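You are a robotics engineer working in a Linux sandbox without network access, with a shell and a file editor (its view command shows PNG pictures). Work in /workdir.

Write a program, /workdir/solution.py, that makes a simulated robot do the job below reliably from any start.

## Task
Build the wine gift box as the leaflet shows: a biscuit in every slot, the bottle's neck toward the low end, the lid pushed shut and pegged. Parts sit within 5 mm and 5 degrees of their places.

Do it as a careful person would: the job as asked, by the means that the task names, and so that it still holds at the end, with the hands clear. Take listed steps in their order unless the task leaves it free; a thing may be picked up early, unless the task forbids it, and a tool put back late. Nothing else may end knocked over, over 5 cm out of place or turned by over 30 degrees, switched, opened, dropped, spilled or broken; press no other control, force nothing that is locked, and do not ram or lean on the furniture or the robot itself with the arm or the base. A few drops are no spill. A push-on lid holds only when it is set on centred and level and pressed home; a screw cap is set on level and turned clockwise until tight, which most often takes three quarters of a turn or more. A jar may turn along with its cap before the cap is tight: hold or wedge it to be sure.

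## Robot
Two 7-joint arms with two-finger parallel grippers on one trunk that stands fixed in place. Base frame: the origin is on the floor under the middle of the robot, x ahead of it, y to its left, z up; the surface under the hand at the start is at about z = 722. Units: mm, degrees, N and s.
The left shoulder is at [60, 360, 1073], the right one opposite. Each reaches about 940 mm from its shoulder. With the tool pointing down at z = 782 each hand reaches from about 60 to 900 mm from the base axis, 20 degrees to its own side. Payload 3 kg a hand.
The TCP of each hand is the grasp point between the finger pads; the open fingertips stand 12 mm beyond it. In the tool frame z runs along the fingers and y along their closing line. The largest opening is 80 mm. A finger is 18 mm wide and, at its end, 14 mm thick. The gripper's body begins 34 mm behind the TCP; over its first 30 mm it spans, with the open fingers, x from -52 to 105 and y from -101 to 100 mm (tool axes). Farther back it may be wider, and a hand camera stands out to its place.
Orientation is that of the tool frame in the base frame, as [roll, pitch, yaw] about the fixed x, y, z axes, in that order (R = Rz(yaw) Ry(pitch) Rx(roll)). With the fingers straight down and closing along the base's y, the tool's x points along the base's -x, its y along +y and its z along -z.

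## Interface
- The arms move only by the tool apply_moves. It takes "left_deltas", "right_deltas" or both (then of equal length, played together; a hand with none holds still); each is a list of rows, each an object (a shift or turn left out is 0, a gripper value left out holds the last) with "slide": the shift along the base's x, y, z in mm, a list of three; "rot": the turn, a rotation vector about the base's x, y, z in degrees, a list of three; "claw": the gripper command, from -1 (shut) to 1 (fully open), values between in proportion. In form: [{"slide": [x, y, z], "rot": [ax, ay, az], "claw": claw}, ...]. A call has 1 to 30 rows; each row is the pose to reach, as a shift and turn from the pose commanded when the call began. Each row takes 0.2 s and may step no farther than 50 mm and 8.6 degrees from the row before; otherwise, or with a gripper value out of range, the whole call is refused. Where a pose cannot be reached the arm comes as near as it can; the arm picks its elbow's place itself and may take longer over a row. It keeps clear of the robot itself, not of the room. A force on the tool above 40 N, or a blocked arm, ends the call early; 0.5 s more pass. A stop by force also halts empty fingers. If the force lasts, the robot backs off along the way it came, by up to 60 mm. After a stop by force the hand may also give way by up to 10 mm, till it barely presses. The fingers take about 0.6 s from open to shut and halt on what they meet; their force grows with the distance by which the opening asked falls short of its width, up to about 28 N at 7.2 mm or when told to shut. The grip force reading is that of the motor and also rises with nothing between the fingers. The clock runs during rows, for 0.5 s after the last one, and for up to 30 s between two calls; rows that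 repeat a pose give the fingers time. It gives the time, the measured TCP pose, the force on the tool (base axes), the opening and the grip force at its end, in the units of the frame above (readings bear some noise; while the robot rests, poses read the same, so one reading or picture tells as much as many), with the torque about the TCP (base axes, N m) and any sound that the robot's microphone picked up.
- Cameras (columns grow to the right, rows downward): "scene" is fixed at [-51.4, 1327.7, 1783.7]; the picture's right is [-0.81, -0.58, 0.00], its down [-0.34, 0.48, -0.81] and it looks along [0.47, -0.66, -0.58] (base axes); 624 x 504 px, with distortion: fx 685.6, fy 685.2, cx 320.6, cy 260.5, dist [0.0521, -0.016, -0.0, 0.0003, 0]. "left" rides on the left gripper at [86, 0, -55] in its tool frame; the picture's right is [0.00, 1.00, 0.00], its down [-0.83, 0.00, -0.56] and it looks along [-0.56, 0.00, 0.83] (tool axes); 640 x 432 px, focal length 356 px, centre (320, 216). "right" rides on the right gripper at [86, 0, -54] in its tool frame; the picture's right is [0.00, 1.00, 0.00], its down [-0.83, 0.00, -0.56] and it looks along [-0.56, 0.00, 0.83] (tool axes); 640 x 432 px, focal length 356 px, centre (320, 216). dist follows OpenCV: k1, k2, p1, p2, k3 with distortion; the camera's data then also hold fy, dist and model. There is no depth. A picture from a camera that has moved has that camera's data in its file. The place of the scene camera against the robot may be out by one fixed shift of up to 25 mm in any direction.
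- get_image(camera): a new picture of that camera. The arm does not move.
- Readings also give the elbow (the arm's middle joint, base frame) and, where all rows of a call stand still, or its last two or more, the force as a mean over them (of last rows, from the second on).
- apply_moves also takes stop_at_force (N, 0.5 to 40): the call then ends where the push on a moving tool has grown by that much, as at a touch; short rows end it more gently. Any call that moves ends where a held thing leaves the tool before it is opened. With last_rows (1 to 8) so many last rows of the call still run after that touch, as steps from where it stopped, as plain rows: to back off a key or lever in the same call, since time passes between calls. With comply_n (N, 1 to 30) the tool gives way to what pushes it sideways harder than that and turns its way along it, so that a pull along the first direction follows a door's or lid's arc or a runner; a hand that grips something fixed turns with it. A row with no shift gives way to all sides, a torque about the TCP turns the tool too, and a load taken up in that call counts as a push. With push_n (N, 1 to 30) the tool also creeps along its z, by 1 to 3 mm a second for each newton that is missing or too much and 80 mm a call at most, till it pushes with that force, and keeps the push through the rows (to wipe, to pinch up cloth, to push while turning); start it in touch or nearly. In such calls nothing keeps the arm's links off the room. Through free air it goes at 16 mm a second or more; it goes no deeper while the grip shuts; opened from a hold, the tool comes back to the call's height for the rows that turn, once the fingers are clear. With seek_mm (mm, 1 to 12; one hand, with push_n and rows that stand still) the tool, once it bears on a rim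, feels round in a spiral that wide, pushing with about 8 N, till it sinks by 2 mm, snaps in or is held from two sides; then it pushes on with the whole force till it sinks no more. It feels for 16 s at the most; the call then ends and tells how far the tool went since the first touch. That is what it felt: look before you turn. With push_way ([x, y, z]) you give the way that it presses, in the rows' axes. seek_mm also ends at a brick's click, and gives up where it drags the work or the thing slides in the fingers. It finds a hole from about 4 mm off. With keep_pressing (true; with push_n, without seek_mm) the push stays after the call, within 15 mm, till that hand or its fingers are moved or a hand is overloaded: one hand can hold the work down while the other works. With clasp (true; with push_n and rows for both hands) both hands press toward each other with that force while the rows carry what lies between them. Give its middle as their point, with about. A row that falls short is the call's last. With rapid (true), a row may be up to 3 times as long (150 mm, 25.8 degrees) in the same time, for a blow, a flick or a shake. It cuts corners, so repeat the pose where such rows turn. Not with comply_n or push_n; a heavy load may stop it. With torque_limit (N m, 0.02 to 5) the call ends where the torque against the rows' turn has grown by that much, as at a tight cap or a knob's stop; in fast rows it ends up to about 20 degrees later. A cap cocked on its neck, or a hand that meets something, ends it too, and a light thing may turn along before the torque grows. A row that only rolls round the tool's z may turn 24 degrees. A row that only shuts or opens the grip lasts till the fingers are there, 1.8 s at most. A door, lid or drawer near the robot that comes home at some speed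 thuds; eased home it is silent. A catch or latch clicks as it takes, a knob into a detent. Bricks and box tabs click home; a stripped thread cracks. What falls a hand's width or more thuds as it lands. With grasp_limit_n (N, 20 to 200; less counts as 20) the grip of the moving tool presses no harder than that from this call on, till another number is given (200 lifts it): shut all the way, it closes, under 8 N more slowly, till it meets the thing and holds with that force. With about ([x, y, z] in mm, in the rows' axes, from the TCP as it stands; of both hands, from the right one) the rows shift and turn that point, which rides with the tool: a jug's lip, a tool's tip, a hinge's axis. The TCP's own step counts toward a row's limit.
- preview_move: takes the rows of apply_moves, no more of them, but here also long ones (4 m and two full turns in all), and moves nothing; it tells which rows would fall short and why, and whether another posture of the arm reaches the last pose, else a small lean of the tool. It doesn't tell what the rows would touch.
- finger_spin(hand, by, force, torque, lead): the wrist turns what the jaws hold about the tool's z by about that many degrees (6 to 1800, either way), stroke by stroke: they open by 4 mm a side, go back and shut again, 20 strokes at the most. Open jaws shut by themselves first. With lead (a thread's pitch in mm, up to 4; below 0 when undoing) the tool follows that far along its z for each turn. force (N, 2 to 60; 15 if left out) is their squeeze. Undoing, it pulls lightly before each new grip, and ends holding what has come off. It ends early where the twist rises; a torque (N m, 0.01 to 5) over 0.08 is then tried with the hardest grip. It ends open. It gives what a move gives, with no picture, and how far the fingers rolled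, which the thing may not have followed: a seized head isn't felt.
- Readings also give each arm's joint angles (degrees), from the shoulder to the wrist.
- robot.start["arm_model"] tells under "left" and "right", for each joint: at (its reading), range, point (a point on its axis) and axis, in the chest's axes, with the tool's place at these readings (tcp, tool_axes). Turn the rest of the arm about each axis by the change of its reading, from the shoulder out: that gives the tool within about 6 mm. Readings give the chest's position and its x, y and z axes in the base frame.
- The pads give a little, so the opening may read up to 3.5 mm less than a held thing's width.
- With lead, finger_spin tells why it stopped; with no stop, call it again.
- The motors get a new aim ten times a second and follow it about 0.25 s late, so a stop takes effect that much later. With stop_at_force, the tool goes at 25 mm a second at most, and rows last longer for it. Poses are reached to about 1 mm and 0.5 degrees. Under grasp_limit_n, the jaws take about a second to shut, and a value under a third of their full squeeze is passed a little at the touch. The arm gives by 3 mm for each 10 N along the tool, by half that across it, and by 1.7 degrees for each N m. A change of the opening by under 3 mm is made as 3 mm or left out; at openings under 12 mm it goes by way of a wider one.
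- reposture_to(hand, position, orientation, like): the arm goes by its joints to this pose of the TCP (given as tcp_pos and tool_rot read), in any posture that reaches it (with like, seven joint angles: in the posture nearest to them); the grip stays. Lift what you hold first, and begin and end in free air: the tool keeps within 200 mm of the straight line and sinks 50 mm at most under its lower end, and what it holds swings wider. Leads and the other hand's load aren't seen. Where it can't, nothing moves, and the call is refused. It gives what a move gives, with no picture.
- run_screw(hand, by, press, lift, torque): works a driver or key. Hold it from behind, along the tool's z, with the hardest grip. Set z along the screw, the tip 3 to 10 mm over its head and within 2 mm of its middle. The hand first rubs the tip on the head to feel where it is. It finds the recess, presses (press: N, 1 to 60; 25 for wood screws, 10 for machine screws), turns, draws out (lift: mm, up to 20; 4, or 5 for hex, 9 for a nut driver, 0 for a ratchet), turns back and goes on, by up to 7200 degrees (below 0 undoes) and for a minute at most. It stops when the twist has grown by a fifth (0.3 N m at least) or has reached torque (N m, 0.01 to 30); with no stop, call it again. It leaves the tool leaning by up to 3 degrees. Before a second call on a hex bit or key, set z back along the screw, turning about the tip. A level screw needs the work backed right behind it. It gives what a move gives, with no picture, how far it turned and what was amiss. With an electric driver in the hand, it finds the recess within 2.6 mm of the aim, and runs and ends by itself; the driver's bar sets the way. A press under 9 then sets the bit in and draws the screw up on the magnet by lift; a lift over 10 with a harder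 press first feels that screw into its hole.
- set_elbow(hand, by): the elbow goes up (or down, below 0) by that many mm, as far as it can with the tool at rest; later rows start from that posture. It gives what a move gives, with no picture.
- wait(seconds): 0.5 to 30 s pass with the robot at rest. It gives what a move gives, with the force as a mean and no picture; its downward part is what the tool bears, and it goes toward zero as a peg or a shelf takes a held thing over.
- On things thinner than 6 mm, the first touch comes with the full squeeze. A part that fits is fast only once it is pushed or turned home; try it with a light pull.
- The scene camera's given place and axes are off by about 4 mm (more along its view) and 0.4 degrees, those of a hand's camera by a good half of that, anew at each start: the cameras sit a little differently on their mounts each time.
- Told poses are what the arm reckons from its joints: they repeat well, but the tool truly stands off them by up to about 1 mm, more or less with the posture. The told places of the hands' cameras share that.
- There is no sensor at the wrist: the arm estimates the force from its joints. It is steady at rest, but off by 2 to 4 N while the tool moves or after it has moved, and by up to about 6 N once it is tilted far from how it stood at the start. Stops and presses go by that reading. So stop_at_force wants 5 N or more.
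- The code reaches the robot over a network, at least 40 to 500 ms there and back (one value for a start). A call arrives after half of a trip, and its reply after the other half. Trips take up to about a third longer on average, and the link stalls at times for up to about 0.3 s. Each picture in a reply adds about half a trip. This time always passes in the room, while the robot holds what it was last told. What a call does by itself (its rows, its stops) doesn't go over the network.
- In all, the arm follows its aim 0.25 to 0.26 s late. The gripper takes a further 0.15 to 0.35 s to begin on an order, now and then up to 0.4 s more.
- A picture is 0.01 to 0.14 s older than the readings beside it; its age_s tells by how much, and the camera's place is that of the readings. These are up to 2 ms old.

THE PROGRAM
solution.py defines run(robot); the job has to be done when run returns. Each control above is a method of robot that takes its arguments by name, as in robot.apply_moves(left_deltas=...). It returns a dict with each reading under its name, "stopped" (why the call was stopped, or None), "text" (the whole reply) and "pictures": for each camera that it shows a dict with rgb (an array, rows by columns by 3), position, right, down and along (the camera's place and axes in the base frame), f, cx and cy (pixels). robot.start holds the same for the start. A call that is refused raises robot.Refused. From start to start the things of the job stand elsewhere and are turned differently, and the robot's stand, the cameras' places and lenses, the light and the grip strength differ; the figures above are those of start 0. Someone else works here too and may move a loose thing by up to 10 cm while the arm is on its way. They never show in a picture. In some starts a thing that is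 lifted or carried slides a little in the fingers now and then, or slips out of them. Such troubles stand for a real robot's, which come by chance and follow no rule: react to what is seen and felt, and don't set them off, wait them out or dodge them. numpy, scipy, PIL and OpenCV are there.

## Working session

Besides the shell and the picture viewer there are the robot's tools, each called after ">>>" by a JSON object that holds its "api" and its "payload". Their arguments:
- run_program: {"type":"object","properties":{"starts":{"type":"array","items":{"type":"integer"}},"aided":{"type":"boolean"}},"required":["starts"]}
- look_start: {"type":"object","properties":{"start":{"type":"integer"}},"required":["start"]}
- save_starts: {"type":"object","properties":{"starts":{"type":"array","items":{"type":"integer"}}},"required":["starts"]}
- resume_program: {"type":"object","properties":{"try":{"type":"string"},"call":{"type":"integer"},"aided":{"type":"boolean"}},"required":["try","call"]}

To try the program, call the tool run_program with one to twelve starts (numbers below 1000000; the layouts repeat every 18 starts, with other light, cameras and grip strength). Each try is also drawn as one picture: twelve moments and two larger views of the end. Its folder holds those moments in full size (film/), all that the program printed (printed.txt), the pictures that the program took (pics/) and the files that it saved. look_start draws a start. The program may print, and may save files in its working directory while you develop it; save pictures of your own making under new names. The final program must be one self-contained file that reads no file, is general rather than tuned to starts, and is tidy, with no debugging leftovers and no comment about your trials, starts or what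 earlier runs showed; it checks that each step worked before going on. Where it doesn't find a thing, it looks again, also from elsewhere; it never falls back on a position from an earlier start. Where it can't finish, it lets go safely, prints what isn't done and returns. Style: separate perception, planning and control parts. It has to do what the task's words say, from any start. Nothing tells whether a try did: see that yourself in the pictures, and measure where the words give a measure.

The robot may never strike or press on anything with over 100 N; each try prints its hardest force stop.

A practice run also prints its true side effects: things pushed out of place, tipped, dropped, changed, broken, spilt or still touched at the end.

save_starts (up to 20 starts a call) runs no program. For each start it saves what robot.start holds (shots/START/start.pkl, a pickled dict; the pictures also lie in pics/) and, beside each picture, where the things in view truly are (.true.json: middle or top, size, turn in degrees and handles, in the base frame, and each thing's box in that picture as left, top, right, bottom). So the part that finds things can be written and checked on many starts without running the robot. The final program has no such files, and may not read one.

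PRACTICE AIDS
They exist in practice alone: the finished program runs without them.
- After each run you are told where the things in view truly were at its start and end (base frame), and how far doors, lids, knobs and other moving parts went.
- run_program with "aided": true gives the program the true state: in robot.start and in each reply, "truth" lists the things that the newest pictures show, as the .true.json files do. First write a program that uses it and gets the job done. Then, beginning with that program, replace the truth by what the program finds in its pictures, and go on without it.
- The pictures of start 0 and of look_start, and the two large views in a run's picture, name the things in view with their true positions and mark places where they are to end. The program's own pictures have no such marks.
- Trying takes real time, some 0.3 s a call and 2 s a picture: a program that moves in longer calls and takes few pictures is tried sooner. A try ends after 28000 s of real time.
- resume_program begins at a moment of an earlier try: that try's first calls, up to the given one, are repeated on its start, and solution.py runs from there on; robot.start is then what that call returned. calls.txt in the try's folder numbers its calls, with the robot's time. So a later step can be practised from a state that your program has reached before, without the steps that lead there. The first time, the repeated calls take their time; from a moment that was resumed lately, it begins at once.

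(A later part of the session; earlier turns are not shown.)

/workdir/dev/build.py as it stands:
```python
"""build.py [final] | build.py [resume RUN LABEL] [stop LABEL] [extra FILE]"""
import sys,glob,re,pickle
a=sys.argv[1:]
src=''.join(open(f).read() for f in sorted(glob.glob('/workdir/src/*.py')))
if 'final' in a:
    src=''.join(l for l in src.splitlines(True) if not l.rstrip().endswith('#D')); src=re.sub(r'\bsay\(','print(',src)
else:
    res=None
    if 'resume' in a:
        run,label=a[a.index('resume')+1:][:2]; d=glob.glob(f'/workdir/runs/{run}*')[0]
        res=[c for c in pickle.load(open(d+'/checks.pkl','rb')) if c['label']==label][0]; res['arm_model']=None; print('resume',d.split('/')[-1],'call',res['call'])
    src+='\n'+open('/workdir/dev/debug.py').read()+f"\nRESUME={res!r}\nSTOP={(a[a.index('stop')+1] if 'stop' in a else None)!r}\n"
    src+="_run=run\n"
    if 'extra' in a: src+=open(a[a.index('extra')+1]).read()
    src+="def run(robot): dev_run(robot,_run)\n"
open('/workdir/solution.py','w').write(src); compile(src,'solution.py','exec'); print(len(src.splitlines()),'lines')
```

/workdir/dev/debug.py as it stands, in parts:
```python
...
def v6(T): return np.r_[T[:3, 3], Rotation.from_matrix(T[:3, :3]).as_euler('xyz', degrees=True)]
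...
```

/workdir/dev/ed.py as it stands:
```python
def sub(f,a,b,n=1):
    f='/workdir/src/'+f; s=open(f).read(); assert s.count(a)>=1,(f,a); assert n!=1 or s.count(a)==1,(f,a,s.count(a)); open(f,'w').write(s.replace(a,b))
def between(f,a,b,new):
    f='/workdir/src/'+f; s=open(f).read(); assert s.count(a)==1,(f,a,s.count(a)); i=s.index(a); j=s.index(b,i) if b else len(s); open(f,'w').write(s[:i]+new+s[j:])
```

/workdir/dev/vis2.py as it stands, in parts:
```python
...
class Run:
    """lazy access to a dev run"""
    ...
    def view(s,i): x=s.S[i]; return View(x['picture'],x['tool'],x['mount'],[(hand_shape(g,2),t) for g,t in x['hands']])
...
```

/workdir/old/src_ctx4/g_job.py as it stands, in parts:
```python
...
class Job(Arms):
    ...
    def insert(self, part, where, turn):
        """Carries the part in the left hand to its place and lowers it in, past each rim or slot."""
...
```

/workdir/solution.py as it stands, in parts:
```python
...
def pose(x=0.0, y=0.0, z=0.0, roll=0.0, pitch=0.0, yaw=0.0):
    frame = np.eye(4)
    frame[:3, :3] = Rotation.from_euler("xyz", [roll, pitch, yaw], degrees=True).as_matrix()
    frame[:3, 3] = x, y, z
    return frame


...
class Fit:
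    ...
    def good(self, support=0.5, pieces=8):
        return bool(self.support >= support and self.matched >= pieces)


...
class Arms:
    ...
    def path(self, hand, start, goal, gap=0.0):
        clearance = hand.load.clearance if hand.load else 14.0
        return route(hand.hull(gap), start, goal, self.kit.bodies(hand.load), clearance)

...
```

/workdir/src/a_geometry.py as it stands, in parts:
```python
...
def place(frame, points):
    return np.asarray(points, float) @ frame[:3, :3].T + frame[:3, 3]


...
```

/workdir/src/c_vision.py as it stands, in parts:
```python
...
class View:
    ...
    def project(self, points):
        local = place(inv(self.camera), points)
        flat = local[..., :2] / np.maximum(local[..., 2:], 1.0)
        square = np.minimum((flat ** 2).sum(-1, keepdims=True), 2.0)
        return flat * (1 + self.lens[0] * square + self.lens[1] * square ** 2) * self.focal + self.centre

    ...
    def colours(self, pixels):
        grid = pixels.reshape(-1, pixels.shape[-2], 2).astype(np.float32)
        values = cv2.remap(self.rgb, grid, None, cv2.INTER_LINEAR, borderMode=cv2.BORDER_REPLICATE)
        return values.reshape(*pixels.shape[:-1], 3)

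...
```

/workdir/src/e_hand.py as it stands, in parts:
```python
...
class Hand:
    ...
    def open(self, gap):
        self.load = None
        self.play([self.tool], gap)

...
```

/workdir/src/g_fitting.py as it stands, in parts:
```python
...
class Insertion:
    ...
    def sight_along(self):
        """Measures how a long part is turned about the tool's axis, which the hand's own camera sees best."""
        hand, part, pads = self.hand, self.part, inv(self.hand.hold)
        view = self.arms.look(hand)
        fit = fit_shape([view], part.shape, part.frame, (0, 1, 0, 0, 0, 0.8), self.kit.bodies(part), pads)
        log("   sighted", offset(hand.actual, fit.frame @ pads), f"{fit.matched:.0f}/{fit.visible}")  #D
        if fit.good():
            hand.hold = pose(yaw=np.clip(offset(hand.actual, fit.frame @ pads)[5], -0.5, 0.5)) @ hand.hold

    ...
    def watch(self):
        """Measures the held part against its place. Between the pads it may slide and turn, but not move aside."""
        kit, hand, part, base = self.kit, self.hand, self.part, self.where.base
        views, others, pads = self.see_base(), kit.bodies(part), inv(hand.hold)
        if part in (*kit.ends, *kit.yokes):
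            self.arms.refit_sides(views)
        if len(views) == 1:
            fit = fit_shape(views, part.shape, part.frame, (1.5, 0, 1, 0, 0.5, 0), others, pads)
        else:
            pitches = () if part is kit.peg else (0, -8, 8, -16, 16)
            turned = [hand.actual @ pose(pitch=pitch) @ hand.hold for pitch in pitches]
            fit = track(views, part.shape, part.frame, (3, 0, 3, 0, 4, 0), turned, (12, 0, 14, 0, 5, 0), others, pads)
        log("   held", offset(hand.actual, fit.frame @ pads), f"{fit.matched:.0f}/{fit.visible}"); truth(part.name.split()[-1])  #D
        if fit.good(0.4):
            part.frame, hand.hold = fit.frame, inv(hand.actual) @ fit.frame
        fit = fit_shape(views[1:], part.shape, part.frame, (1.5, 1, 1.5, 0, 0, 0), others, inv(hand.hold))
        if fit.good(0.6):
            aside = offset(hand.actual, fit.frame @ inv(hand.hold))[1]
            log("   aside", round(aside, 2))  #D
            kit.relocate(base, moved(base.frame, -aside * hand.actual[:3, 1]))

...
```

```bash
cd /workdir && python3 - <<'E'
import sys; sys.path.insert(0,'dev')
from ed import sub
G='g_fitting.py'
sub(G,"""        if fit.good():
            hand.hold = pose(yaw=""","""        if fit.good(0.4):
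            hand.hold = pose(yaw=""")
sub(G,"""(0, -8, 8, -16, 16)
""","""(0, -8, 8, -16, 16)    # too little of it shows for a wide search
""")
E
python3 dev/build.py final && python3 -m pyflakes solution.py 2>&1 | head; awk 'length>120' solution.py | head; grep -nE "log\(|show\(|truth|#D|say\(|open\(['\"]" solution.py | head; diff old/final_036.py solution.py; cp solution.py old/final_039.py; cp -r src old/src_ctx10b
```

```text
1933 lines
python3.13: No module named pyflakes
633:    shade = gaussian_filter(np.log(view.colours(view.project(points)).mean(-1) + 25), 0.8)
845a846
>     swing: float = 0.0          # how far the part is turned for each mm that it dodges along itself
902c903
<                  Place(box, seat, (BISCUIT_Z,), snug=-1.1, tolerance=7), clearance=38)
---
>                  Place(box, seat, (BISCUIT_Z,), snug=-1.1, swing=0.4, tolerance=7), clearance=38)
1488c1489,1490
<         return self.kit.target(self.part, self.where, rise) @ pose(*dodge) @ inv(self.hand.hold)
---
>         dodged = pose(*dodge, yaw=self.where.swing * dodge[0])
>         return self.kit.target(self.part, self.where, rise) @ dodged @ inv(self.hand.hold)
1519a1522,1523
>                 if self.part in self.kit.sides:
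>                     self.sight_along()
1534a1539,1546
>     def sight_along(self):
>         """Measures how a long part is turned about the tool's axis, which the hand's own camera sees best."""
>         hand, part, pads = self.hand, self.part, inv(self.hand.hold)
>         view = self.arms.look(hand)
>         fit = fit_shape([view], part.shape, part.frame, (0, 1, 0, 0, 0, 0.8), self.kit.bodies(part), pads)
>         if fit.good(0.4):
>             hand.hold = pose(yaw=np.clip(offset(hand.actual, fit.frame @ pads)[5], -0.5, 0.5)) @ hand.hold
> 
1627c1639,1640
<             turned = [hand.actual @ pose(pitch=pitch) @ hand.hold for pitch in (0, -8, 8, -16, 16)]
---
>             pitches = () if part is kit.peg else (0, -8, 8, -16, 16)    # too little of it shows for a wide search
>             turned = [hand.actual @ pose(pitch=pitch) @ hand.hold for pitch in pitches]
```

>>> {"api": "run_program", "payload": {"starts": [112,113,114,115,116,117,118,119,120,121,122,123]}}

```text
start 112: the program ran to its end; ended at 1142 s after 536 calls; force stops 0; side effects: none; picture: runs/039_start112/film.png
truly, at the start (base frame, mm): beech biscuit middle [675.0, 305.0, 749.0], turned 0.0 degrees; beech biscuit middle [675.0, 271.0, 749.0], turned 0.0 degrees; beech biscuit middle [675.0, 237.0, 749.0], turned 0.0 degrees; beech biscuit middle [675.0, 203.0, 749.0], turned 0.0 degrees; beech biscuit middle [675.0, 169.0, 749.0], turned 0.0 degrees; beech biscuit middle [675.0, 135.0, 749.0], turned 0.0 degrees; trimmed box side middle [725.0, 384.0, 779.0], turned 0.0 degrees; trimmed box side middle [725.0, 439.0, 779.0], turned 0.0 degrees; tall box end middle [650.0, 498.0, 779.0], turned 0.0 degrees; low box end middle [800.0, 498.0, 771.0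], turned 0.0 degrees; walnut body yoke middle [650.0, 555.0, 754.0], turned 0.0 degrees; walnut neck yoke middle [800.0, 555.0, 761.0], turned 0.0 degrees; small wine bottle middle [725.0, -25.0, 769.0], turned 0.0 degrees; thin pine lid middle [725.0, -145.0, 759.0], turned 0.0 degrees; red lid peg middle [561.0, 213.0, 738.0], turned -6.0 degrees; gift box parts board middle [725.0, 190.0, 743.0], turned -90.0 degrees
truly, at the end (base frame, mm): trimmed box side middle [723.0, 189.0, 797.0], turned -90.0 degrees; trimmed box side middle [834.0, 190.0, 797.0], turned 90.0 degrees; tall box end middle [778.0, 326.0, 797.0], turned 0.0 degrees; low box end middle [779.0, 55.0, 789.0], turned 0.0 degrees; thin pine lid middle [778.0, 182.0, 838.0], turned -90.0 degrees; red lid peg middle [779.0, 54.0, 834.0], turned -6.0 degrees; gift box parts board middle [725.0, 190.0, 743.0], turned -90.0 degrees
The box is built.

start 113: the program ran to its end; ended at 965 s after 529 calls; force stops 0; side effects: none; picture: runs/039_start113/film.png
truly, at the start (base frame, mm): beech biscuit middle [675.0, 305.0, 749.0], turned 0.0 degrees; beech biscuit middle [675.0, 271.0, 749.0], turned 0.0 degrees; beech biscuit middle [675.0, 237.0, 749.0], turned 0.0 degrees; beech biscuit middle [675.0, 203.0, 749.0], turned 0.0 degrees; beech biscuit middle [675.0, 169.0, 749.0], turned 0.0 degrees; beech biscuit middle [675.0, 135.0, 749.0], turned 0.0 degrees; trimmed box side middle [725.0, 384.0, 779.0], turned 0.0 degrees; trimmed box side middle [725.0, 439.0, 779.0], turned 0.0 degrees; tall box end middle [650.0, 498.0, 779.0], turned 0.0 degrees; low box end middle [800.0, 498.0, 771.0], turned 0.0 degrees; walnut body yoke middle [650.0, 555.0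, 754.0], turned 0.0 degrees; walnut neck yoke middle [800.0, 555.0, 761.0], turned 0.0 degrees; small wine bottle middle [725.0, -25.0, 769.0], turned 0.0 degrees; thin pine lid middle [725.0, -145.0, 759.0], turned 0.0 degrees; red lid peg middle [594.0, 239.0, 750.0], turned -139.0 degrees; gift box parts board middle [725.0, 190.0, 743.0], turned -90.0 degrees
truly, at the end (base frame, mm): trimmed box side middle [724.0, 190.0, 797.0], turned -90.0 degrees; trimmed box side middle [834.0, 190.0, 797.0], turned 90.0 degrees; tall box end middle [779.0, 325.0, 797.0], turned 0.0 degrees; low box end middle [778.0, 54.0, 789.0], turned 0.0 degrees; thin pine lid middle [779.0, 182.0, 838.0], turned -90.0 degrees; red lid peg middle [779.0, 54.0, 834.0], turned -141.0 degrees; gift box parts board middle [725.0, 190.0, 743.0], turned -90.0 degrees
The box is built.

start 114: the program ran to its end; ended at 615 s after 237 calls; force stops 0; side effects: none; picture: runs/039_start114/film.png
truly, at the start (base frame, mm): beech biscuit middle [675.0, 305.0, 749.0], turned 0.0 degrees; beech biscuit middle [675.0, 271.0, 749.0], turned 0.0 degrees; beech biscuit middle [675.0, 237.0, 749.0], turned 0.0 degrees; beech biscuit middle [675.0, 203.0, 749.0], turned 0.0 degrees; beech biscuit middle [675.0, 169.0, 749.0], turned 0.0 degrees; beech biscuit middle [675.0, 135.0, 749.0], turned 0.0 degrees; trimmed box side middle [725.0, 384.0, 779.0], turned 0.0 degrees; trimmed box side middle [725.0, 439.0, 779.0], turned 0.0 degrees; tall box end middle [650.0, 498.0, 779.0], turned 0.0 degrees; low box end middle [800.0, 498.0, 771.0], turned 0.0 degrees; walnut body yoke middle [650.0, 555.0, 754.0], turned 0.0 degrees; walnut neck yoke middle [800.0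, 555.0, 761.0], turned 0.0 degrees; small wine bottle middle [725.0, -25.0, 769.0], turned 0.0 degrees; thin pine lid middle [725.0, -145.0, 759.0], turned 0.0 degrees; red lid peg middle [619.0, 156.0, 750.0], turned -57.0 degrees; gift box parts board middle [725.0, 190.0, 743.0], turned -90.0 degrees
truly, at the end (base frame, mm): beech biscuit middle [724.0, 277.0, 751.0], turned 90.0 degrees; beech biscuit middle [768.0, 325.0, 752.0], turned 0.0 degrees; beech biscuit middle [725.0, 104.0, 751.0], turned -90.0 degrees; beech biscuit middle [778.0, 54.0, 751.0], turned 0.0 degrees; beech biscuit middle [832.0, 105.0, 751.0], turned -90.0 degrees; trimmed box side middle [680.0, 668.0, 767.0], turned 0.0 degrees; trimmed box side middle [808.0, 277.0, 766.0], turned 51.0 degrees; tall box end middle [650.0, 498.0, 779.0], turned 0.0 degrees; low box end middle [800.0, 498.0, 771.0], turned 0.0 degrees; walnut body yoke middle [650.0, 555.0, 754.0], turned 0.0 degrees; walnut neck yoke middle [800.0, 555.0, 761.0], turned 0.0 degrees; small wine bottle middle [725.0, -25.0, 769.0], turned 0.0 degrees; thin pine lid middle [725.0, -145.0, 759.0], turned 0.0 degrees; red lid peg middle [619.0, 156.0, 750.0], turned -57.0 degrees; gift box parts board middle [725.0, 190.0, 743.0], turned -90.0 degrees
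Trying again: the far side slipped out of the fingers.
Stopped: the far side was not found. Not done: far side, near side, tall end, low end, body yoke, neck yoke, bottle, start lid, shut lid, peg, last check.

start 115: the program ran to its end; ended at 880 s after 466 calls; force stops 0; side effects: none; picture: runs/039_start115/film.png
truly, at the start (base frame, mm): beech biscuit middle [675.0, 305.0, 749.0], turned 0.0 degrees; beech biscuit middle [675.0, 271.0, 749.0], turned 0.0 degrees; beech biscuit middle [675.0, 237.0, 749.0], turned 0.0 degrees; beech biscuit middle [675.0, 203.0, 749.0], turned 0.0 degrees; beech biscuit middle [675.0, 169.0, 749.0], turned 0.0 degrees; beech biscuit middle [675.0, 135.0, 749.0], turned 0.0 degrees; trimmed box side middle [725.0, 384.0, 779.0], turned 0.0 degrees; trimmed box side middle [725.0, 439.0, 779.0], turned 0.0 degrees; tall box end middle [650.0, 498.0, 779.0], turned 0.0 degrees; low box end middle [800.0, 498.0, 771.0], turned 0.0 degrees; walnut body yoke middle [650.0, 555.0, 754.0], turned 0.0 degrees; walnut neck yoke middle [800.0, 555.0, 761.0], turned 0.0 degrees; small wine bottle middle [725.0, -25.0, 769.0], turned 0.0 degrees; thin pine lid middle [725.0, -145.0, 759.0], turned 0.0 degrees; red lid peg middle [560.0, 193.0, 738.0], turned -136.0 degrees; gift box parts board middle [725.0, 190.0, 743.0], turned -90.0 degrees
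truly, at the end (base frame, mm): trimmed box side middle [724.0, 191.0, 797.0], turned -90.0 degrees; trimmed box side middle [834.0, 189.0, 797.0], turned 90.0 degrees; tall box end middle [780.0, 326.0, 797.0], turned 0.0 degrees; low box end middle [779.0, 55.0, 789.0], turned 0.0 degrees; walnut body yoke middle [586.0, 580.0, 738.0], turned 21.0 degrees; walnut neck yoke middle [800.0, 555.0, 761.0], turned 0.0 degrees; small wine bottle middle [725.0, -25.0, 769.0], turned 0.0 degrees; thin pine lid middle [725.0, -145.0, 759.0], turned 0.0 degrees; red lid peg middle [560.0, 193.0, 738.0], turned -136.0 degrees; gift box parts board middle [725.0, 190.0, 743.0], turned -90.0 degrees
Trying again: the body yoke slipped out of the fingers.
Trying again: there is no way to take the body yoke.
Trying again: there is no way to take the body yoke.
Trying again: there is no way to take the body yoke.
Trying again: there is no way to take the body yoke.
Trying again: there is no way to take the body yoke.
Stopped: the body yoke could not be put in its place. Not done: body yoke, neck yoke, bottle, start lid, shut lid, peg, last check.

start 116: the program ran to its end; ended at 978 s after 521 calls; force stops 0; side effects: none; picture: runs/039_start116/film.png
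truly, at the start (base frame, mm): beech biscuit middle [675.0, 305.0, 749.0], turned 0.0 degrees; beech biscuit middle [675.0, 271.0, 749.0], turned 0.0 degrees; beech biscuit middle [675.0, 237.0, 749.0], turned 0.0 degrees; beech biscuit middle [675.0, 203.0, 749.0], turned 0.0 degrees; beech biscuit middle [675.0, 169.0, 749.0], turned 0.0 degrees; beech biscuit middle [675.0, 135.0, 749.0], turned 0.0 degrees; trimmed box side middle [725.0, 384.0, 779.0], turned 0.0 degrees; trimmed box side middle [725.0, 439.0, 779.0], turned 0.0 degrees; tall box end middle [650.0, 498.0, 779.0], turned 0.0 degrees; low box end middle [800.0, 498.0, 771.0], turned 0.0 degrees; walnut body yoke middle [650.0, 555.0, 754.0], turned 0.0 degrees; walnut neck yoke middle [800.0, 555.0, 761.0], turned 0.0 degrees; small wine bottle middle [725.0, -25.0, 769.0], turned 0.0 degrees; thin pine lid middle [725.0, -145.0, 759.0], turned 0.0 degrees; red lid peg middle [567.0, 125.0, 750.0], turned -17.0 degrees
truly, at the end (base frame, mm): trimmed box side middle [724.0, 189.0, 797.0], turned -89.0 degrees; trimmed box side middle [834.0, 190.0, 797.0], turned 91.0 degrees; tall box end middle [778.0, 325.0, 797.0], turned 1.0 degrees; low box end middle [781.0, 54.0, 789.0], turned 1.0 degrees; thin pine lid middle [778.0, 182.0, 838.0], turned -89.0 degrees; red lid peg middle [781.0, 54.0, 834.0], turned -15.0 degrees; gift box parts board middle [725.0, 190.0, 743.0], turned -90.0 degrees
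The box is built.

start 117: the program ran to its end; ended at 845 s after 527 calls; force stops 0; side effects: none; picture: runs/039_start117/film.png
truly, at the start (base frame, mm): beech biscuit middle [675.0, 305.0, 749.0], turned 0.0 degrees; beech biscuit middle [675.0, 271.0, 749.0], turned 0.0 degrees; beech biscuit middle [675.0, 237.0, 749.0], turned 0.0 degrees; beech biscuit middle [675.0, 203.0, 749.0], turned 0.0 degrees; beech biscuit middle [675.0, 169.0, 749.0], turned 0.0 degrees; beech biscuit middle [675.0, 135.0, 749.0], turned 0.0 degrees; trimmed box side middle [725.0, 384.0, 779.0], turned 0.0 degrees; trimmed box side middle [725.0, 439.0, 779.0], turned 0.0 degrees; tall box end middle [650.0, 498.0, 779.0], turned 0.0 degrees; low box end middle [800.0, 498.0, 771.0], turned 0.0 degrees; walnut body yoke middle [650.0, 555.0, 754.0], turned 0.0 degrees; walnut neck yoke middle [800.0, 555.0, 761.0], turned 0.0 degrees; small wine bottle middle [725.0, -25.0, 769.0], turned 0.0 degrees; thin pine lid middle [725.0, -145.0, 759.0], turned 0.0 degrees; red lid peg middle [625.0, 122.0, 750.0], turned 6.0 degrees; gift box parts board middle [725.0, 190.0, 743.0], turned -90.0 degrees
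truly, at the end (base frame, mm): trimmed box side middle [725.0, 189.0, 797.0], turned -90.0 degrees; trimmed box side middle [835.0, 190.0, 797.0], turned 90.0 degrees; tall box end middle [780.0, 325.0, 797.0], turned 0.0 degrees; low box end middle [780.0, 54.0, 789.0], turned 0.0 degrees; thin pine lid middle [780.0, 183.0, 838.0], turned -90.0 degrees; red lid peg middle [781.0, 54.0, 834.0], turned 6.0 degrees; gift box parts board middle [725.0, 190.0, 743.0], turned -90.0 degrees
The box is built.

start 118: the program ran to its end; ended at 1023 s after 528 calls; force stops 0; side effects: none; picture: runs/039_start118/film.png
truly, at the start (base frame, mm): beech biscuit middle [675.0, 305.0, 749.0], turned 0.0 degrees; beech biscuit middle [675.0, 271.0, 749.0], turned 0.0 degrees; beech biscuit middle [675.0, 237.0, 749.0], turned 0.0 degrees; beech biscuit middle [675.0, 203.0, 749.0], turned 0.0 degrees; beech biscuit middle [675.0, 169.0, 749.0], turned 0.0 degrees; beech biscuit middle [675.0, 135.0, 749.0], turned 0.0 degrees; trimmed box side middle [725.0, 384.0, 779.0], turned 0.0 degrees; trimmed box side middle [725.0, 439.0, 779.0], turned 0.0 degrees; tall box end middle [650.0, 498.0, 779.0], turned 0.0 degrees; low box end middle [800.0, 498.0, 771.0], turned 0.0 degrees; walnut body yoke middle [650.0, 555.0, 754.0], turned 0.0 degrees; walnut neck yoke middle [800.0, 555.0, 761.0], turned 0.0 degrees; small wine bottle middle [725.0, -25.0, 769.0], turned 0.0 degrees; thin pine lid middle [725.0, -145.0, 759.0], turned 0.0 degrees; red lid peg middle [575.0, 131.0, 750.0], turned -133.0 degrees
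truly, at the end (base frame, mm): trimmed box side middle [722.0, 190.0, 797.0], turned -90.0 degrees; trimmed box side middle [832.0, 190.0, 797.0], turned 90.0 degrees; tall box end middle [778.0, 325.0, 797.0], turned 0.0 degrees; low box end middle [777.0, 54.0, 789.0], turned 0.0 degrees; thin pine lid middle [777.0, 182.0, 838.0], turned -90.0 degrees; red lid peg middle [777.0, 54.0, 834.0], turned -133.0 degrees; gift box parts board middle [725.0, 190.0, 743.0], turned -90.0 degrees
Trying again: the far side slipped out of the fingers.
The box is built.

start 119: the program ran to its end; ended at 952 s after 516 calls; force stops 0; side effects: none; picture: runs/039_start119/film.png
truly, at the start (base frame, mm): beech biscuit middle [675.0, 305.0, 749.0], turned 0.0 degrees; beech biscuit middle [675.0, 271.0, 749.0], turned 0.0 degrees; beech biscuit middle [675.0, 237.0, 749.0], turned 0.0 degrees; beech biscuit middle [675.0, 203.0, 749.0], turned 0.0 degrees; beech biscuit middle [675.0, 169.0, 749.0], turned 0.0 degrees; beech biscuit middle [675.0, 135.0, 749.0], turned 0.0 degrees; trimmed box side middle [725.0, 384.0, 779.0], turned 0.0 degrees; trimmed box side middle [725.0, 439.0, 779.0], turned 0.0 degrees; tall box end middle [650.0, 498.0, 779.0], turned 0.0 degrees; low box end middle [800.0, 498.0, 771.0], turned 0.0 degrees; walnut body yoke middle [650.0, 555.0, 754.0], turned 0.0 degrees; walnut neck yoke middle [800.0, 555.0, 761.0], turned 0.0 degrees; small wine bottle middle [725.0, -25.0, 769.0], turned 0.0 degrees; thin pine lid middle [725.0, -145.0, 759.0], turned 0.0 degrees; red lid peg middle [571.0, 189.0, 750.0], turned 152.0 degrees; gift box parts board middle [725.0, 190.0, 743.0], turned -90.0 degrees
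truly, at the end (base frame, mm): trimmed box side middle [724.0, 187.0, 797.0], turned -89.0 degrees; trimmed box side middle [834.0, 189.0, 797.0], turned 90.0 degrees; tall box end middle [778.0, 324.0, 797.0], turned 1.0 degrees; low box end middle [780.0, 53.0, 789.0], turned 1.0 degrees; thin pine lid middle [778.0, 180.0, 838.0], turned -89.0 degrees; red lid peg middle [780.0, 52.0, 834.0], turned 152.0 degrees; gift box parts board middle [725.0, 190.0, 743.0], turned -90.0 degrees
The box is built.

start 120: the program ran to its end; ended at 961 s after 547 calls; force stops 0; side effects: none; picture: runs/039_start120/film.png
truly, at the start (base frame, mm): beech biscuit middle [675.0, 305.0, 749.0], turned 0.0 degrees; beech biscuit middle [675.0, 271.0, 749.0], turned 0.0 degrees; beech biscuit middle [675.0, 237.0, 749.0], turned 0.0 degrees; beech biscuit middle [675.0, 203.0, 749.0], turned 0.0 degrees; beech biscuit middle [675.0, 169.0, 749.0], turned 0.0 degrees; beech biscuit middle [675.0, 135.0, 749.0], turned 0.0 degrees; trimmed box side middle [725.0, 384.0, 779.0], turned 0.0 degrees; trimmed box side middle [725.0, 439.0, 779.0], turned 0.0 degrees; tall box end middle [650.0, 498.0, 779.0], turned 0.0 degrees; low box end middle [800.0, 498.0, 771.0], turned 0.0 degrees; walnut body yoke middle [650.0, 555.0, 754.0], turned 0.0 degrees; walnut neck yoke middle [800.0, 555.0, 761.0], turned 0.0 degrees; small wine bottle middle [725.0, -25.0, 769.0], turned 0.0 degrees; thin pine lid middle [725.0, -145.0, 759.0], turned 0.0 degrees; red lid peg middle [595.0, 289.0, 750.0], turned -47.0 degrees; gift box parts board middle [725.0, 190.0, 743.0], turned -90.0 degrees
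truly, at the end (base frame, mm): trimmed box side middle [726.0, 189.0, 797.0], turned -90.0 degrees; trimmed box side middle [836.0, 190.0, 797.0], turned 90.0 degrees; tall box end middle [780.0, 325.0, 797.0], turned 0.0 degrees; low box end middle [782.0, 53.0, 789.0], turned 0.0 degrees; thin pine lid middle [780.0, 182.0, 838.0], turned -90.0 degrees; red lid peg middle [782.0, 53.0, 834.0], turned -47.0 degrees; gift box parts board middle [725.0, 190.0, 743.0], turned -90.0 degrees
The box is built.

start 121: the program ran to its end; ended at 1017 s after 558 calls; force stops 0; side effects: none; picture: runs/039_start121/film.png
truly, at the start (base frame, mm): beech biscuit middle [675.0, 305.0, 749.0], turned 0.0 degrees; beech biscuit middle [675.0, 271.0, 749.0], turned 0.0 degrees; beech biscuit middle [675.0, 237.0, 749.0], turned 0.0 degrees; beech biscuit middle [675.0, 203.0, 749.0], turned 0.0 degrees; beech biscuit middle [675.0, 169.0, 749.0], turned 0.0 degrees; beech biscuit middle [675.0, 135.0, 749.0], turned 0.0 degrees; trimmed box side middle [725.0, 384.0, 779.0], turned 0.0 degrees; trimmed box side middle [725.0, 439.0, 779.0], turned 0.0 degrees; tall box end middle [650.0, 498.0, 779.0], turned 0.0 degrees; low box end middle [800.0, 498.0, 771.0], turned 0.0 degrees; walnut body yoke middle [650.0, 555.0, 754.0], turned 0.0 degrees; walnut neck yoke middle [800.0, 555.0, 761.0], turned 0.0 degrees; small wine bottle middle [725.0, -25.0, 769.0], turned 0.0 degrees; thin pine lid middle [725.0, -145.0, 759.0], turned 0.0 degrees; red lid peg middle [610.0, 72.0, 750.0], turned -28.0 degrees
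truly, at the end (base frame, mm): trimmed box side middle [724.0, 189.0, 797.0], turned -89.0 degrees; trimmed box side middle [834.0, 189.0, 797.0], turned 91.0 degrees; tall box end middle [778.0, 325.0, 797.0], turned 1.0 degrees; low box end middle [781.0, 54.0, 789.0], turned 1.0 degrees; thin pine lid middle [778.0, 182.0, 838.0], turned -89.0 degrees; red lid peg middle [780.0, 54.0, 834.0], turned -28.0 degrees; gift box parts board middle [725.0, 190.0, 743.0], turned -90.0 degrees
Trying again: the low end slipped out of the fingers.
The box is built.

start 122: the program ran to its end; ended at 1055 s after 526 calls; force stops 0; side effects: none; picture: runs/039_start122/film.png
truly, at the start (base frame, mm): beech biscuit middle [675.0, 305.0, 749.0], turned 0.0 degrees; beech biscuit middle [675.0, 271.0, 749.0], turned 0.0 degrees; beech biscuit middle [675.0, 237.0, 749.0], turned 0.0 degrees; beech biscuit middle [675.0, 203.0, 749.0], turned 0.0 degrees; beech biscuit middle [675.0, 169.0, 749.0], turned 0.0 degrees; beech biscuit middle [675.0, 135.0, 749.0], turned 0.0 degrees; trimmed box side middle [725.0, 384.0, 779.0], turned 0.0 degrees; trimmed box side middle [725.0, 439.0, 779.0], turned 0.0 degrees; tall box end middle [650.0, 498.0, 779.0], turned 0.0 degrees; low box end middle [800.0, 498.0, 771.0], turned 0.0 degrees; walnut body yoke middle [650.0, 555.0, 754.0], turned 0.0 degrees; walnut neck yoke middle [800.0, 555.0, 761.0], turned 0.0 degrees; small wine bottle middle [725.0, -25.0, 769.0], turned 0.0 degrees; thin pine lid middle [725.0, -145.0, 759.0], turned 0.0 degrees; red lid peg middle [596.0, 241.0, 750.0], turned 77.0 degrees; gift box parts board middle [725.0, 190.0, 743.0], turned -90.0 degrees
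truly, at the end (base frame, mm): trimmed box side middle [723.0, 190.0, 797.0], turned -90.0 degrees; trimmed box side middle [833.0, 189.0, 797.0], turned 90.0 degrees; tall box end middle [778.0, 325.0, 797.0], turned 0.0 degrees; low box end middle [777.0, 54.0, 789.0], turned 0.0 degrees; thin pine lid middle [778.0, 182.0, 838.0], turned -90.0 degrees; red lid peg middle [777.0, 54.0, 834.0], turned 77.0 degrees; gift box parts board middle [725.0, 190.0, 743.0], turned -90.0 degrees
The box is built.

start 123: the program ran to its end; ended at 954 s after 523 calls; force stops 0; side effects: none; picture: runs/039_start123/film.png
truly, at the start (base frame, mm): beech biscuit middle [675.0, 305.0, 749.0], turned 0.0 degrees; beech biscuit middle [675.0, 271.0, 749.0], turned 0.0 degrees; beech biscuit middle [675.0, 237.0, 749.0], turned 0.0 degrees; beech biscuit middle [675.0, 203.0, 749.0], turned 0.0 degrees; beech biscuit middle [675.0, 169.0, 749.0], turned 0.0 degrees; beech biscuit middle [675.0, 135.0, 749.0], turned 0.0 degrees; trimmed box side middle [725.0, 384.0, 779.0], turned 0.0 degrees; trimmed box side middle [725.0, 439.0, 779.0], turned 0.0 degrees; tall box end middle [650.0, 498.0, 779.0], turned 0.0 degrees; low box end middle [800.0, 498.0, 771.0], turned 0.0 degrees; walnut body yoke middle [650.0, 555.0, 754.0], turned 0.0 degrees; walnut neck yoke middle [800.0, 555.0, 761.0], turned 0.0 degrees; small wine bottle middle [725.0, -25.0, 769.0], turned 0.0 degrees; thin pine lid middle [725.0, -145.0, 759.0], turned 0.0 degrees; red lid peg middle [619.0, 262.0, 750.0], turned 11.0 degrees; gift box parts board middle [725.0, 190.0, 743.0], turned -90.0 degrees
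truly, at the end (base frame, mm): trimmed box side middle [723.0, 189.0, 797.0], turned -90.0 degrees; trimmed box side middle [833.0, 189.0, 797.0], turned 90.0 degrees; tall box end middle [779.0, 325.0, 797.0], turned 0.0 degrees; low box end middle [779.0, 54.0, 789.0], turned 0.0 degrees; thin pine lid middle [778.0, 181.0, 838.0], turned -90.0 degrees; red lid peg middle [779.0, 54.0, 834.0], turned 12.0 degrees; gift box parts board middle [725.0, 190.0, 743.0], turned -90.0 degrees
The box is built.
```

```bash
cd /workdir; for s in 114 115; do ls runs/039_start$s/pics | grep left.png | tail -26 | cut -c1-3 | tr '\n' ' '; echo; done; sed -n '180,200p' runs/039_start114/calls.txt | awk '{printf "%s %s %s|", $1,$2,substr($4,1,5)} END{print ""}'; ls runs/039_start114/film | tr '\n' ' '
```

```text
164 167 173 177 185 188 194 198 205 209 215 218 230 233 237 241 245 249 252 256 259 263 266 270 273 277 
432 435 440 443 446 449 452 456 459 462 466 469 473 476 479 482 486 489 493 496 499 502 506 509 512 515 
180 326.4 apply|181 328.0 apply|182 330.3 apply|183 330.6 get_i|184 331.2 previ|185 335.9 apply|186 336.2 get_i|187 337.8 apply|188 339.8 apply|189 341.2 apply|190 342.4 apply|191 344.4 apply|192 349.6 apply|193 351.6 apply|194 352.1 previ|195 355.7 apply|196 356.0 get_i|197 356.7 previ|198 359.8 apply|199 360.2 get_i|200 370.1 previ|
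00_0s.png 01_36s.png 02_69s.png 03_96s.png 04_123s.png 05_162s.png 06_204s.png 07_255s.png 08_320s.png 09_396s.png 10_502s.png 11_615s.png 
```

```bash
cd /workdir && python3 - <<'E'
import cv2,numpy as np
a=[cv2.imread(f'runs/039_start{s}/pics/{n}_left.png') for s,n in ((114,230),(114,233),(115,440),(115,443))]
cv2.imwrite('/tmp/m.png',np.vstack([np.hstack(a[:2]),np.hstack(a[2:])]))
E
```

```text
(no output)
```

View /tmp/m.png

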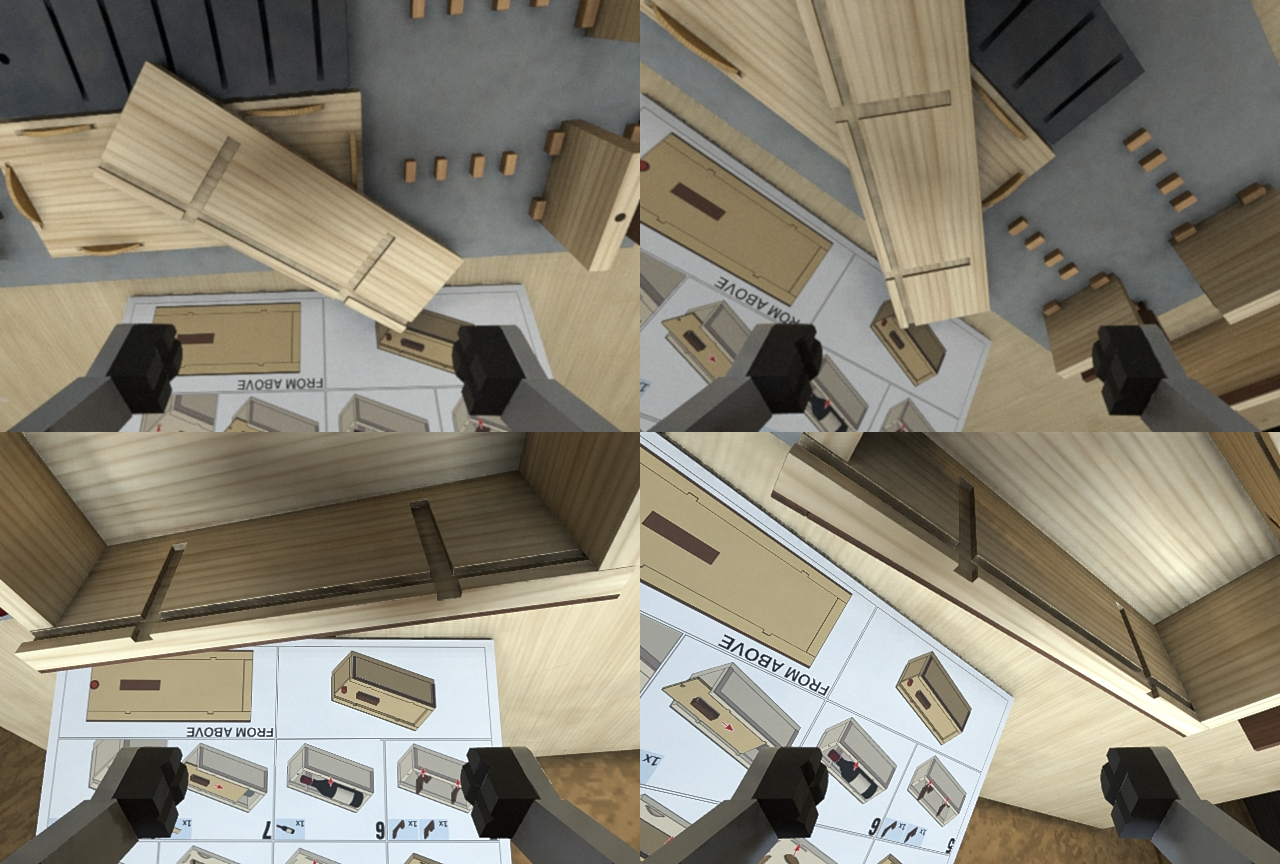

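```bash
cd /workdir && grep -B4 ">> Trying again: the .* slipped" runs/038_start86/log.txt runs/031_start77/log.txt runs/025_start33/log.txt -h | grep -v "^--" | sed -E 's/ F \[.*gap/ gap/; s/q4,7 [-0-9. ]+//; s/\[ ?-?1[78][0-9.]+ [^]]*\]//' | cut -c1-210 | grep -v -E "^   (fit|truth)" | head -34
```

```text
#324 t479.7 l n2 [0. 0. 0.] [0. 0. 0.]   -> [617.1 554.5 775.8] lag [ 0.  -0.5  0.6]  gap 8.4 20.0 
#325 t481.5 l n6 [ 0.  0. 25.] [0. 0. 0.]   -> [617.  555.1 800.2] lag [-0.1  0.1 -0. ]  gap 8.4 19.6 
#326 t485.2 l n30 [  91.38 -209.87  111.49] [-0.   -0.07 -0.87]   -> [635.3 513.1 912. ] lag [0. 0. 0.]  gap 0.0 15.8 stopped in row 16 (left hand): the held thing left the tool; the commanded pose is now the m
   TEXT left joints allow a turn about the tool's z of: [230.0, -140.0] | heard: thud | stopped in row 16 (left hand): the held thing left the tool; the commanded pose is now the measured one
>> Trying again: the body yoke slipped out of the fingers.
#378 t564.4 l n2 [0. 0. 0.] [0. 0. 0.]   -> [772.6 554.5 791.4] lag [ 0.5 -0.7  0.2]  gap 8.4 20.5 
#379 t566.2 l n6 [ 0.  0. 25.] [0. 0. 0.]   -> [772.5 554.8 816. ] lag [ 0.4 -0.4 -0.2]  gap 8.4 19.5 
#380 t570.6 l n30 [  15.73 -206.67  110.6 ] [ -0.     0.   -86.23]   -> [777.  490.4 926.3] lag [0. 0. 0.]  gap 0.0 14.4 stopped in row 18 (left hand): the held thing left the tool; the commanded pose is now th
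   TEXT left joints allow a turn about the tool's z of: [190.0, -160.0] | heard: thud | stopped in row 18 (left hand): the held thing left the tool; the commanded pose is now the measured one
>> Trying again: the neck yoke slipped out of the fingers.
#304 t511.3 l n1 [0. 0. 0.] [0. 0. 0.] -1.0  -> [800.3 498.1 802. ] lag [-0.   0.2 -0.5]  gap 14.8 30.4 
#305 t512.5 l n2 [0. 0. 0.] [0. 0. 0.]   -> [800.3 498.1 802. ] lag [-0.   0.2 -0.5]  gap 14.8 31.0 
#306 t514.6 l n6 [ 0.  0. 25.] [0. 0. 0.]   -> [799.7 498.  827.3] lag [0. 0. 0.]  gap 0.0 23.9 stopped in row 6 (left hand): the held thing left the tool; the commanded pose is now the measured one 
   TEXT left joints allow a turn about the tool's z of: [220.0, -140.0] | stopped in row 6 (left hand): the held thing left the tool; the commanded pose is now the measured one
>> Trying again: the low end slipped out of the fingers.
#356 t603.1 l n1 [0. 0. 0.] [0. 0. 0.] -1.0  -> [617.3 555.  775.3] lag [-0.2 -0.1  0.5]  gap 8.1 30.9 
#357 t604.2 l n2 [0. 0. 0.] [0. 0. 0.]   -> [617.3 554.9 775.3] lag [-0.2 -0.2  0.5]  gap 8.1 30.8 
#358 t605.6 l n6 [ 0.  0. 25.] [0. 0. 0.]   -> [617.8 554.4 798.7] lag [0. 0. 0.]  gap 0.0 24.4 stopped in row 5 (left hand): the held thing left the tool; the commanded pose is now the measured one 
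   TEXT left joints allow a turn about the tool's z of: [220.0, -170.0] | stopped in row 5 (left hand): the held thing left the tool; the commanded pose is now the measured one
>> Trying again: the body yoke slipped out of the fingers.
#372 t632.0 l n2 [0. 0. 0.] [0. 0. 0.]   -> [614.6 555.4 774.8] lag [-0.1  0.6 -0.1]  gap 8.1 31.3 
#373 t633.9 l n6 [ 0.  0. 25.] [0. 0. 0.]   -> [614.1 554.9 799.8] lag [-0.6  0.1 -0.1]  gap 8.1 31.1 
#374 t636.2 l n30 [  95.49 -209.08  110.85] [-0.12  0.38 -1.2 ]   -> [614.3 555.6 883.6] lag [0. 0. 0.]  gap 0.0 24.6 stopped in row 8 (left hand): the held thing left the tool; the commanded pose is now the me
   TEXT left joints allow a turn about the tool's z of: [220.0, -170.0] | stopped in row 8 (left hand): the held thing left the tool; the commanded pose is now the measured one
>> Trying again: the body yoke slipped out of the fingers.
#189 t303.9 l n1 [0. 0. 0.] [0. 0. 0.] -1.0  -> [724.5 439.9 812.7] lag [ 0.1  0.6 -0.1]  gap 17.7 34.1 
#190 t304.9 l n2 [0. 0. 0.] [0. 0. 0.]   -> [724.5 440.  812.7] lag [ 0.1  0.7 -0.1]  gap 17.7 33.8 
#191 t306.6 l n6 [ 0.  0. 25.] [0. 0. 0.]   -> [724.3 439.1 837.5] lag [0. 0. 0.]  gap 0.0 26.6 stopped in row 6 (left hand): the held thing left the tool; the commanded pose is now the measured one 
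   TEXT left joints allow a turn about the tool's z of: [230.0, -150.0] | stopped in row 6 (left hand): the held thing left the tool; the commanded pose is now the measured one
>> Trying again: the far side slipped out of the fingers.
#300 t492.4 l n2 [0. 0. 0.] [0. 0. 0.]   -> [799.3 498.2 802.3] lag [-0.1 -0.   0.7]  gap 14.6 34.1 
#301 t494.2 l n6 [ 0.  0. 25.] [0. 0. 0.]   -> [799.  498.7 826.6] lag [-0.4  0.5 -0. ]  gap 14.6 34.2 
#302 t498.7 l n30 [ -11.32 -227.94  111.52] [-0.   -0.   -0.04]   -> [794.7 415.4 938.4] lag [0. 0. 0.]  gap 0.0 26.3 stopped in row 19 (left hand): the held thing left the tool; the commanded pose is now the m
   TEXT left joints allow a turn about the tool's z of: [220.0, -130.0] | heard: thud | stopped in row 19 (left hand): the held thing left the tool; the commanded pose is now the measured one
```

```bash
cd /workdir && ls runs/039_start115/pics | grep left.png | cut -c1-3 | awk '$1>360 && $1<432' | tr '\n' ' '; python3 - <<'E'
import json,glob
for s,lo,hi in ((114,210,235),(115,375,432)):
    for f in sorted(glob.glob(f'runs/039_start{s}/pics/*_left.json')):
        n=int(f.split('/')[-1][:3])
        if lo<=n<=hi: print(s,n,[round(x) for x in json.load(open(f))['position']],end='; ')
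    print()
E
sed -n '345,385p' runs/039_start115/calls.txt | awk '{printf "%s %s %s|", $1,$2,substr($4,1,3)} END{print ""}'
```

```text
365 376 379 382 386 389 392 396 399 402 405 409 413 416 419 423 426 429 114 215 [722, 189, 870]; 114 218 [637, 439, 904]; 114 230 [663, 308, 1015]; 114 233 [683, 197, 1004]; 
115 376 [531, 518, 1015]; 115 379 [594, 421, 1003]; 115 382 [525, 634, 1003]; 115 386 [625, 629, 1032]; 115 389 [533, 519, 1015]; 115 392 [596, 420, 1003]; 115 396 [527, 634, 1004]; 115 399 [628, 628, 1033]; 115 402 [657, 281, 1015]; 115 405 [671, 166, 1003]; 115 409 [702, 387, 1003]; 115 413 [717, 198, 957]; 115 416 [750, 27, 957]; 115 419 [827, 334, 956]; 115 423 [717, 199, 957]; 115 426 [750, 27, 956]; 115 429 [827, 335, 956]; 115 432 [657, 281, 1016]; 
345 559.5 pre|346 563.5 app|347 563.6 get|348 563.9 pre|349 566.8 app|350 566.9 get|351 572.7 pre|352 576.9 app|353 577.0 get|354 584.8 pre|355 587.5 app|356 587.7 get|357 598.1 pre|358 601.5 app|359 601.6 get|360 601.9 pre|361 604.8 app|362 604.9 get|363 608.0 pre|364 612.1 app|365 612.4 get|366 618.4 app|367 618.6 pre|368 621.4 app|369 621.5 get|370 621.8 pre|371 624.7 app|372 624.8 get|373 630.8 pre|374 635.0 app|375 635.1 get|376 645.2 pre|377 648.2 app|378 648.3 get|379 648.6 pre|380 651.6 app|381 651.7 get|382 658.5 pre|383 662.8 app|384 662.9 get|385 672.5 pre|
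```

```bash
cd /workdir && cat > /tmp/blk.py <<'E'
exec(open('/workdir/dev/vis2.py').read())
R=Run('038_start86'); S=R.S
idx=[i for i,s in enumerate(S) if s['hand']=='left' and s['tool'][1,3]>400 and s['tool'][2,3]>880 and i>60]
print(idx,[v6(S[i]['tool'])[:3].round() for i in idx])
def rect(v,board,z,xs,ys,sc=3):
    gx,gy=np.meshgrid(np.arange(xs[0],xs[1],1/sc),np.arange(ys[0],ys[1],1/sc),indexing='ij')
    P=place(board,np.stack([gx,gy,np.full_like(gx,z)],-1)); return v.colours(v.project(P))
if __name__=='__main__':
  ims=[]
  for z in (10,14):
    i,j=idx[-2:]
    a,b=(rect(R.view(n),S[n]['frames']['board'],z,(-165,165),(160,405),2.6) for n in (i,j)); ims.append((a+b)/2)
  cv2.imwrite('/tmp/m.png',np.hstack(ims)[...,::-1].astype(np.uint8))
E
python3 /tmp/blk.py; python3 - <<'E'
import cv2,numpy as np
a=[cv2.imread(f'/workdir/runs/039_start115/pics/{n}_left.png') for n in (376,379)]
cv2.imwrite('/tmp/n.png',np.hstack(a))
E
```

```text
[94, 95, 111, 112] [array([625., 503., 958.]), array([640., 457., 953.]), array([758., 473., 959.]), array([769., 426., 953.])]
```

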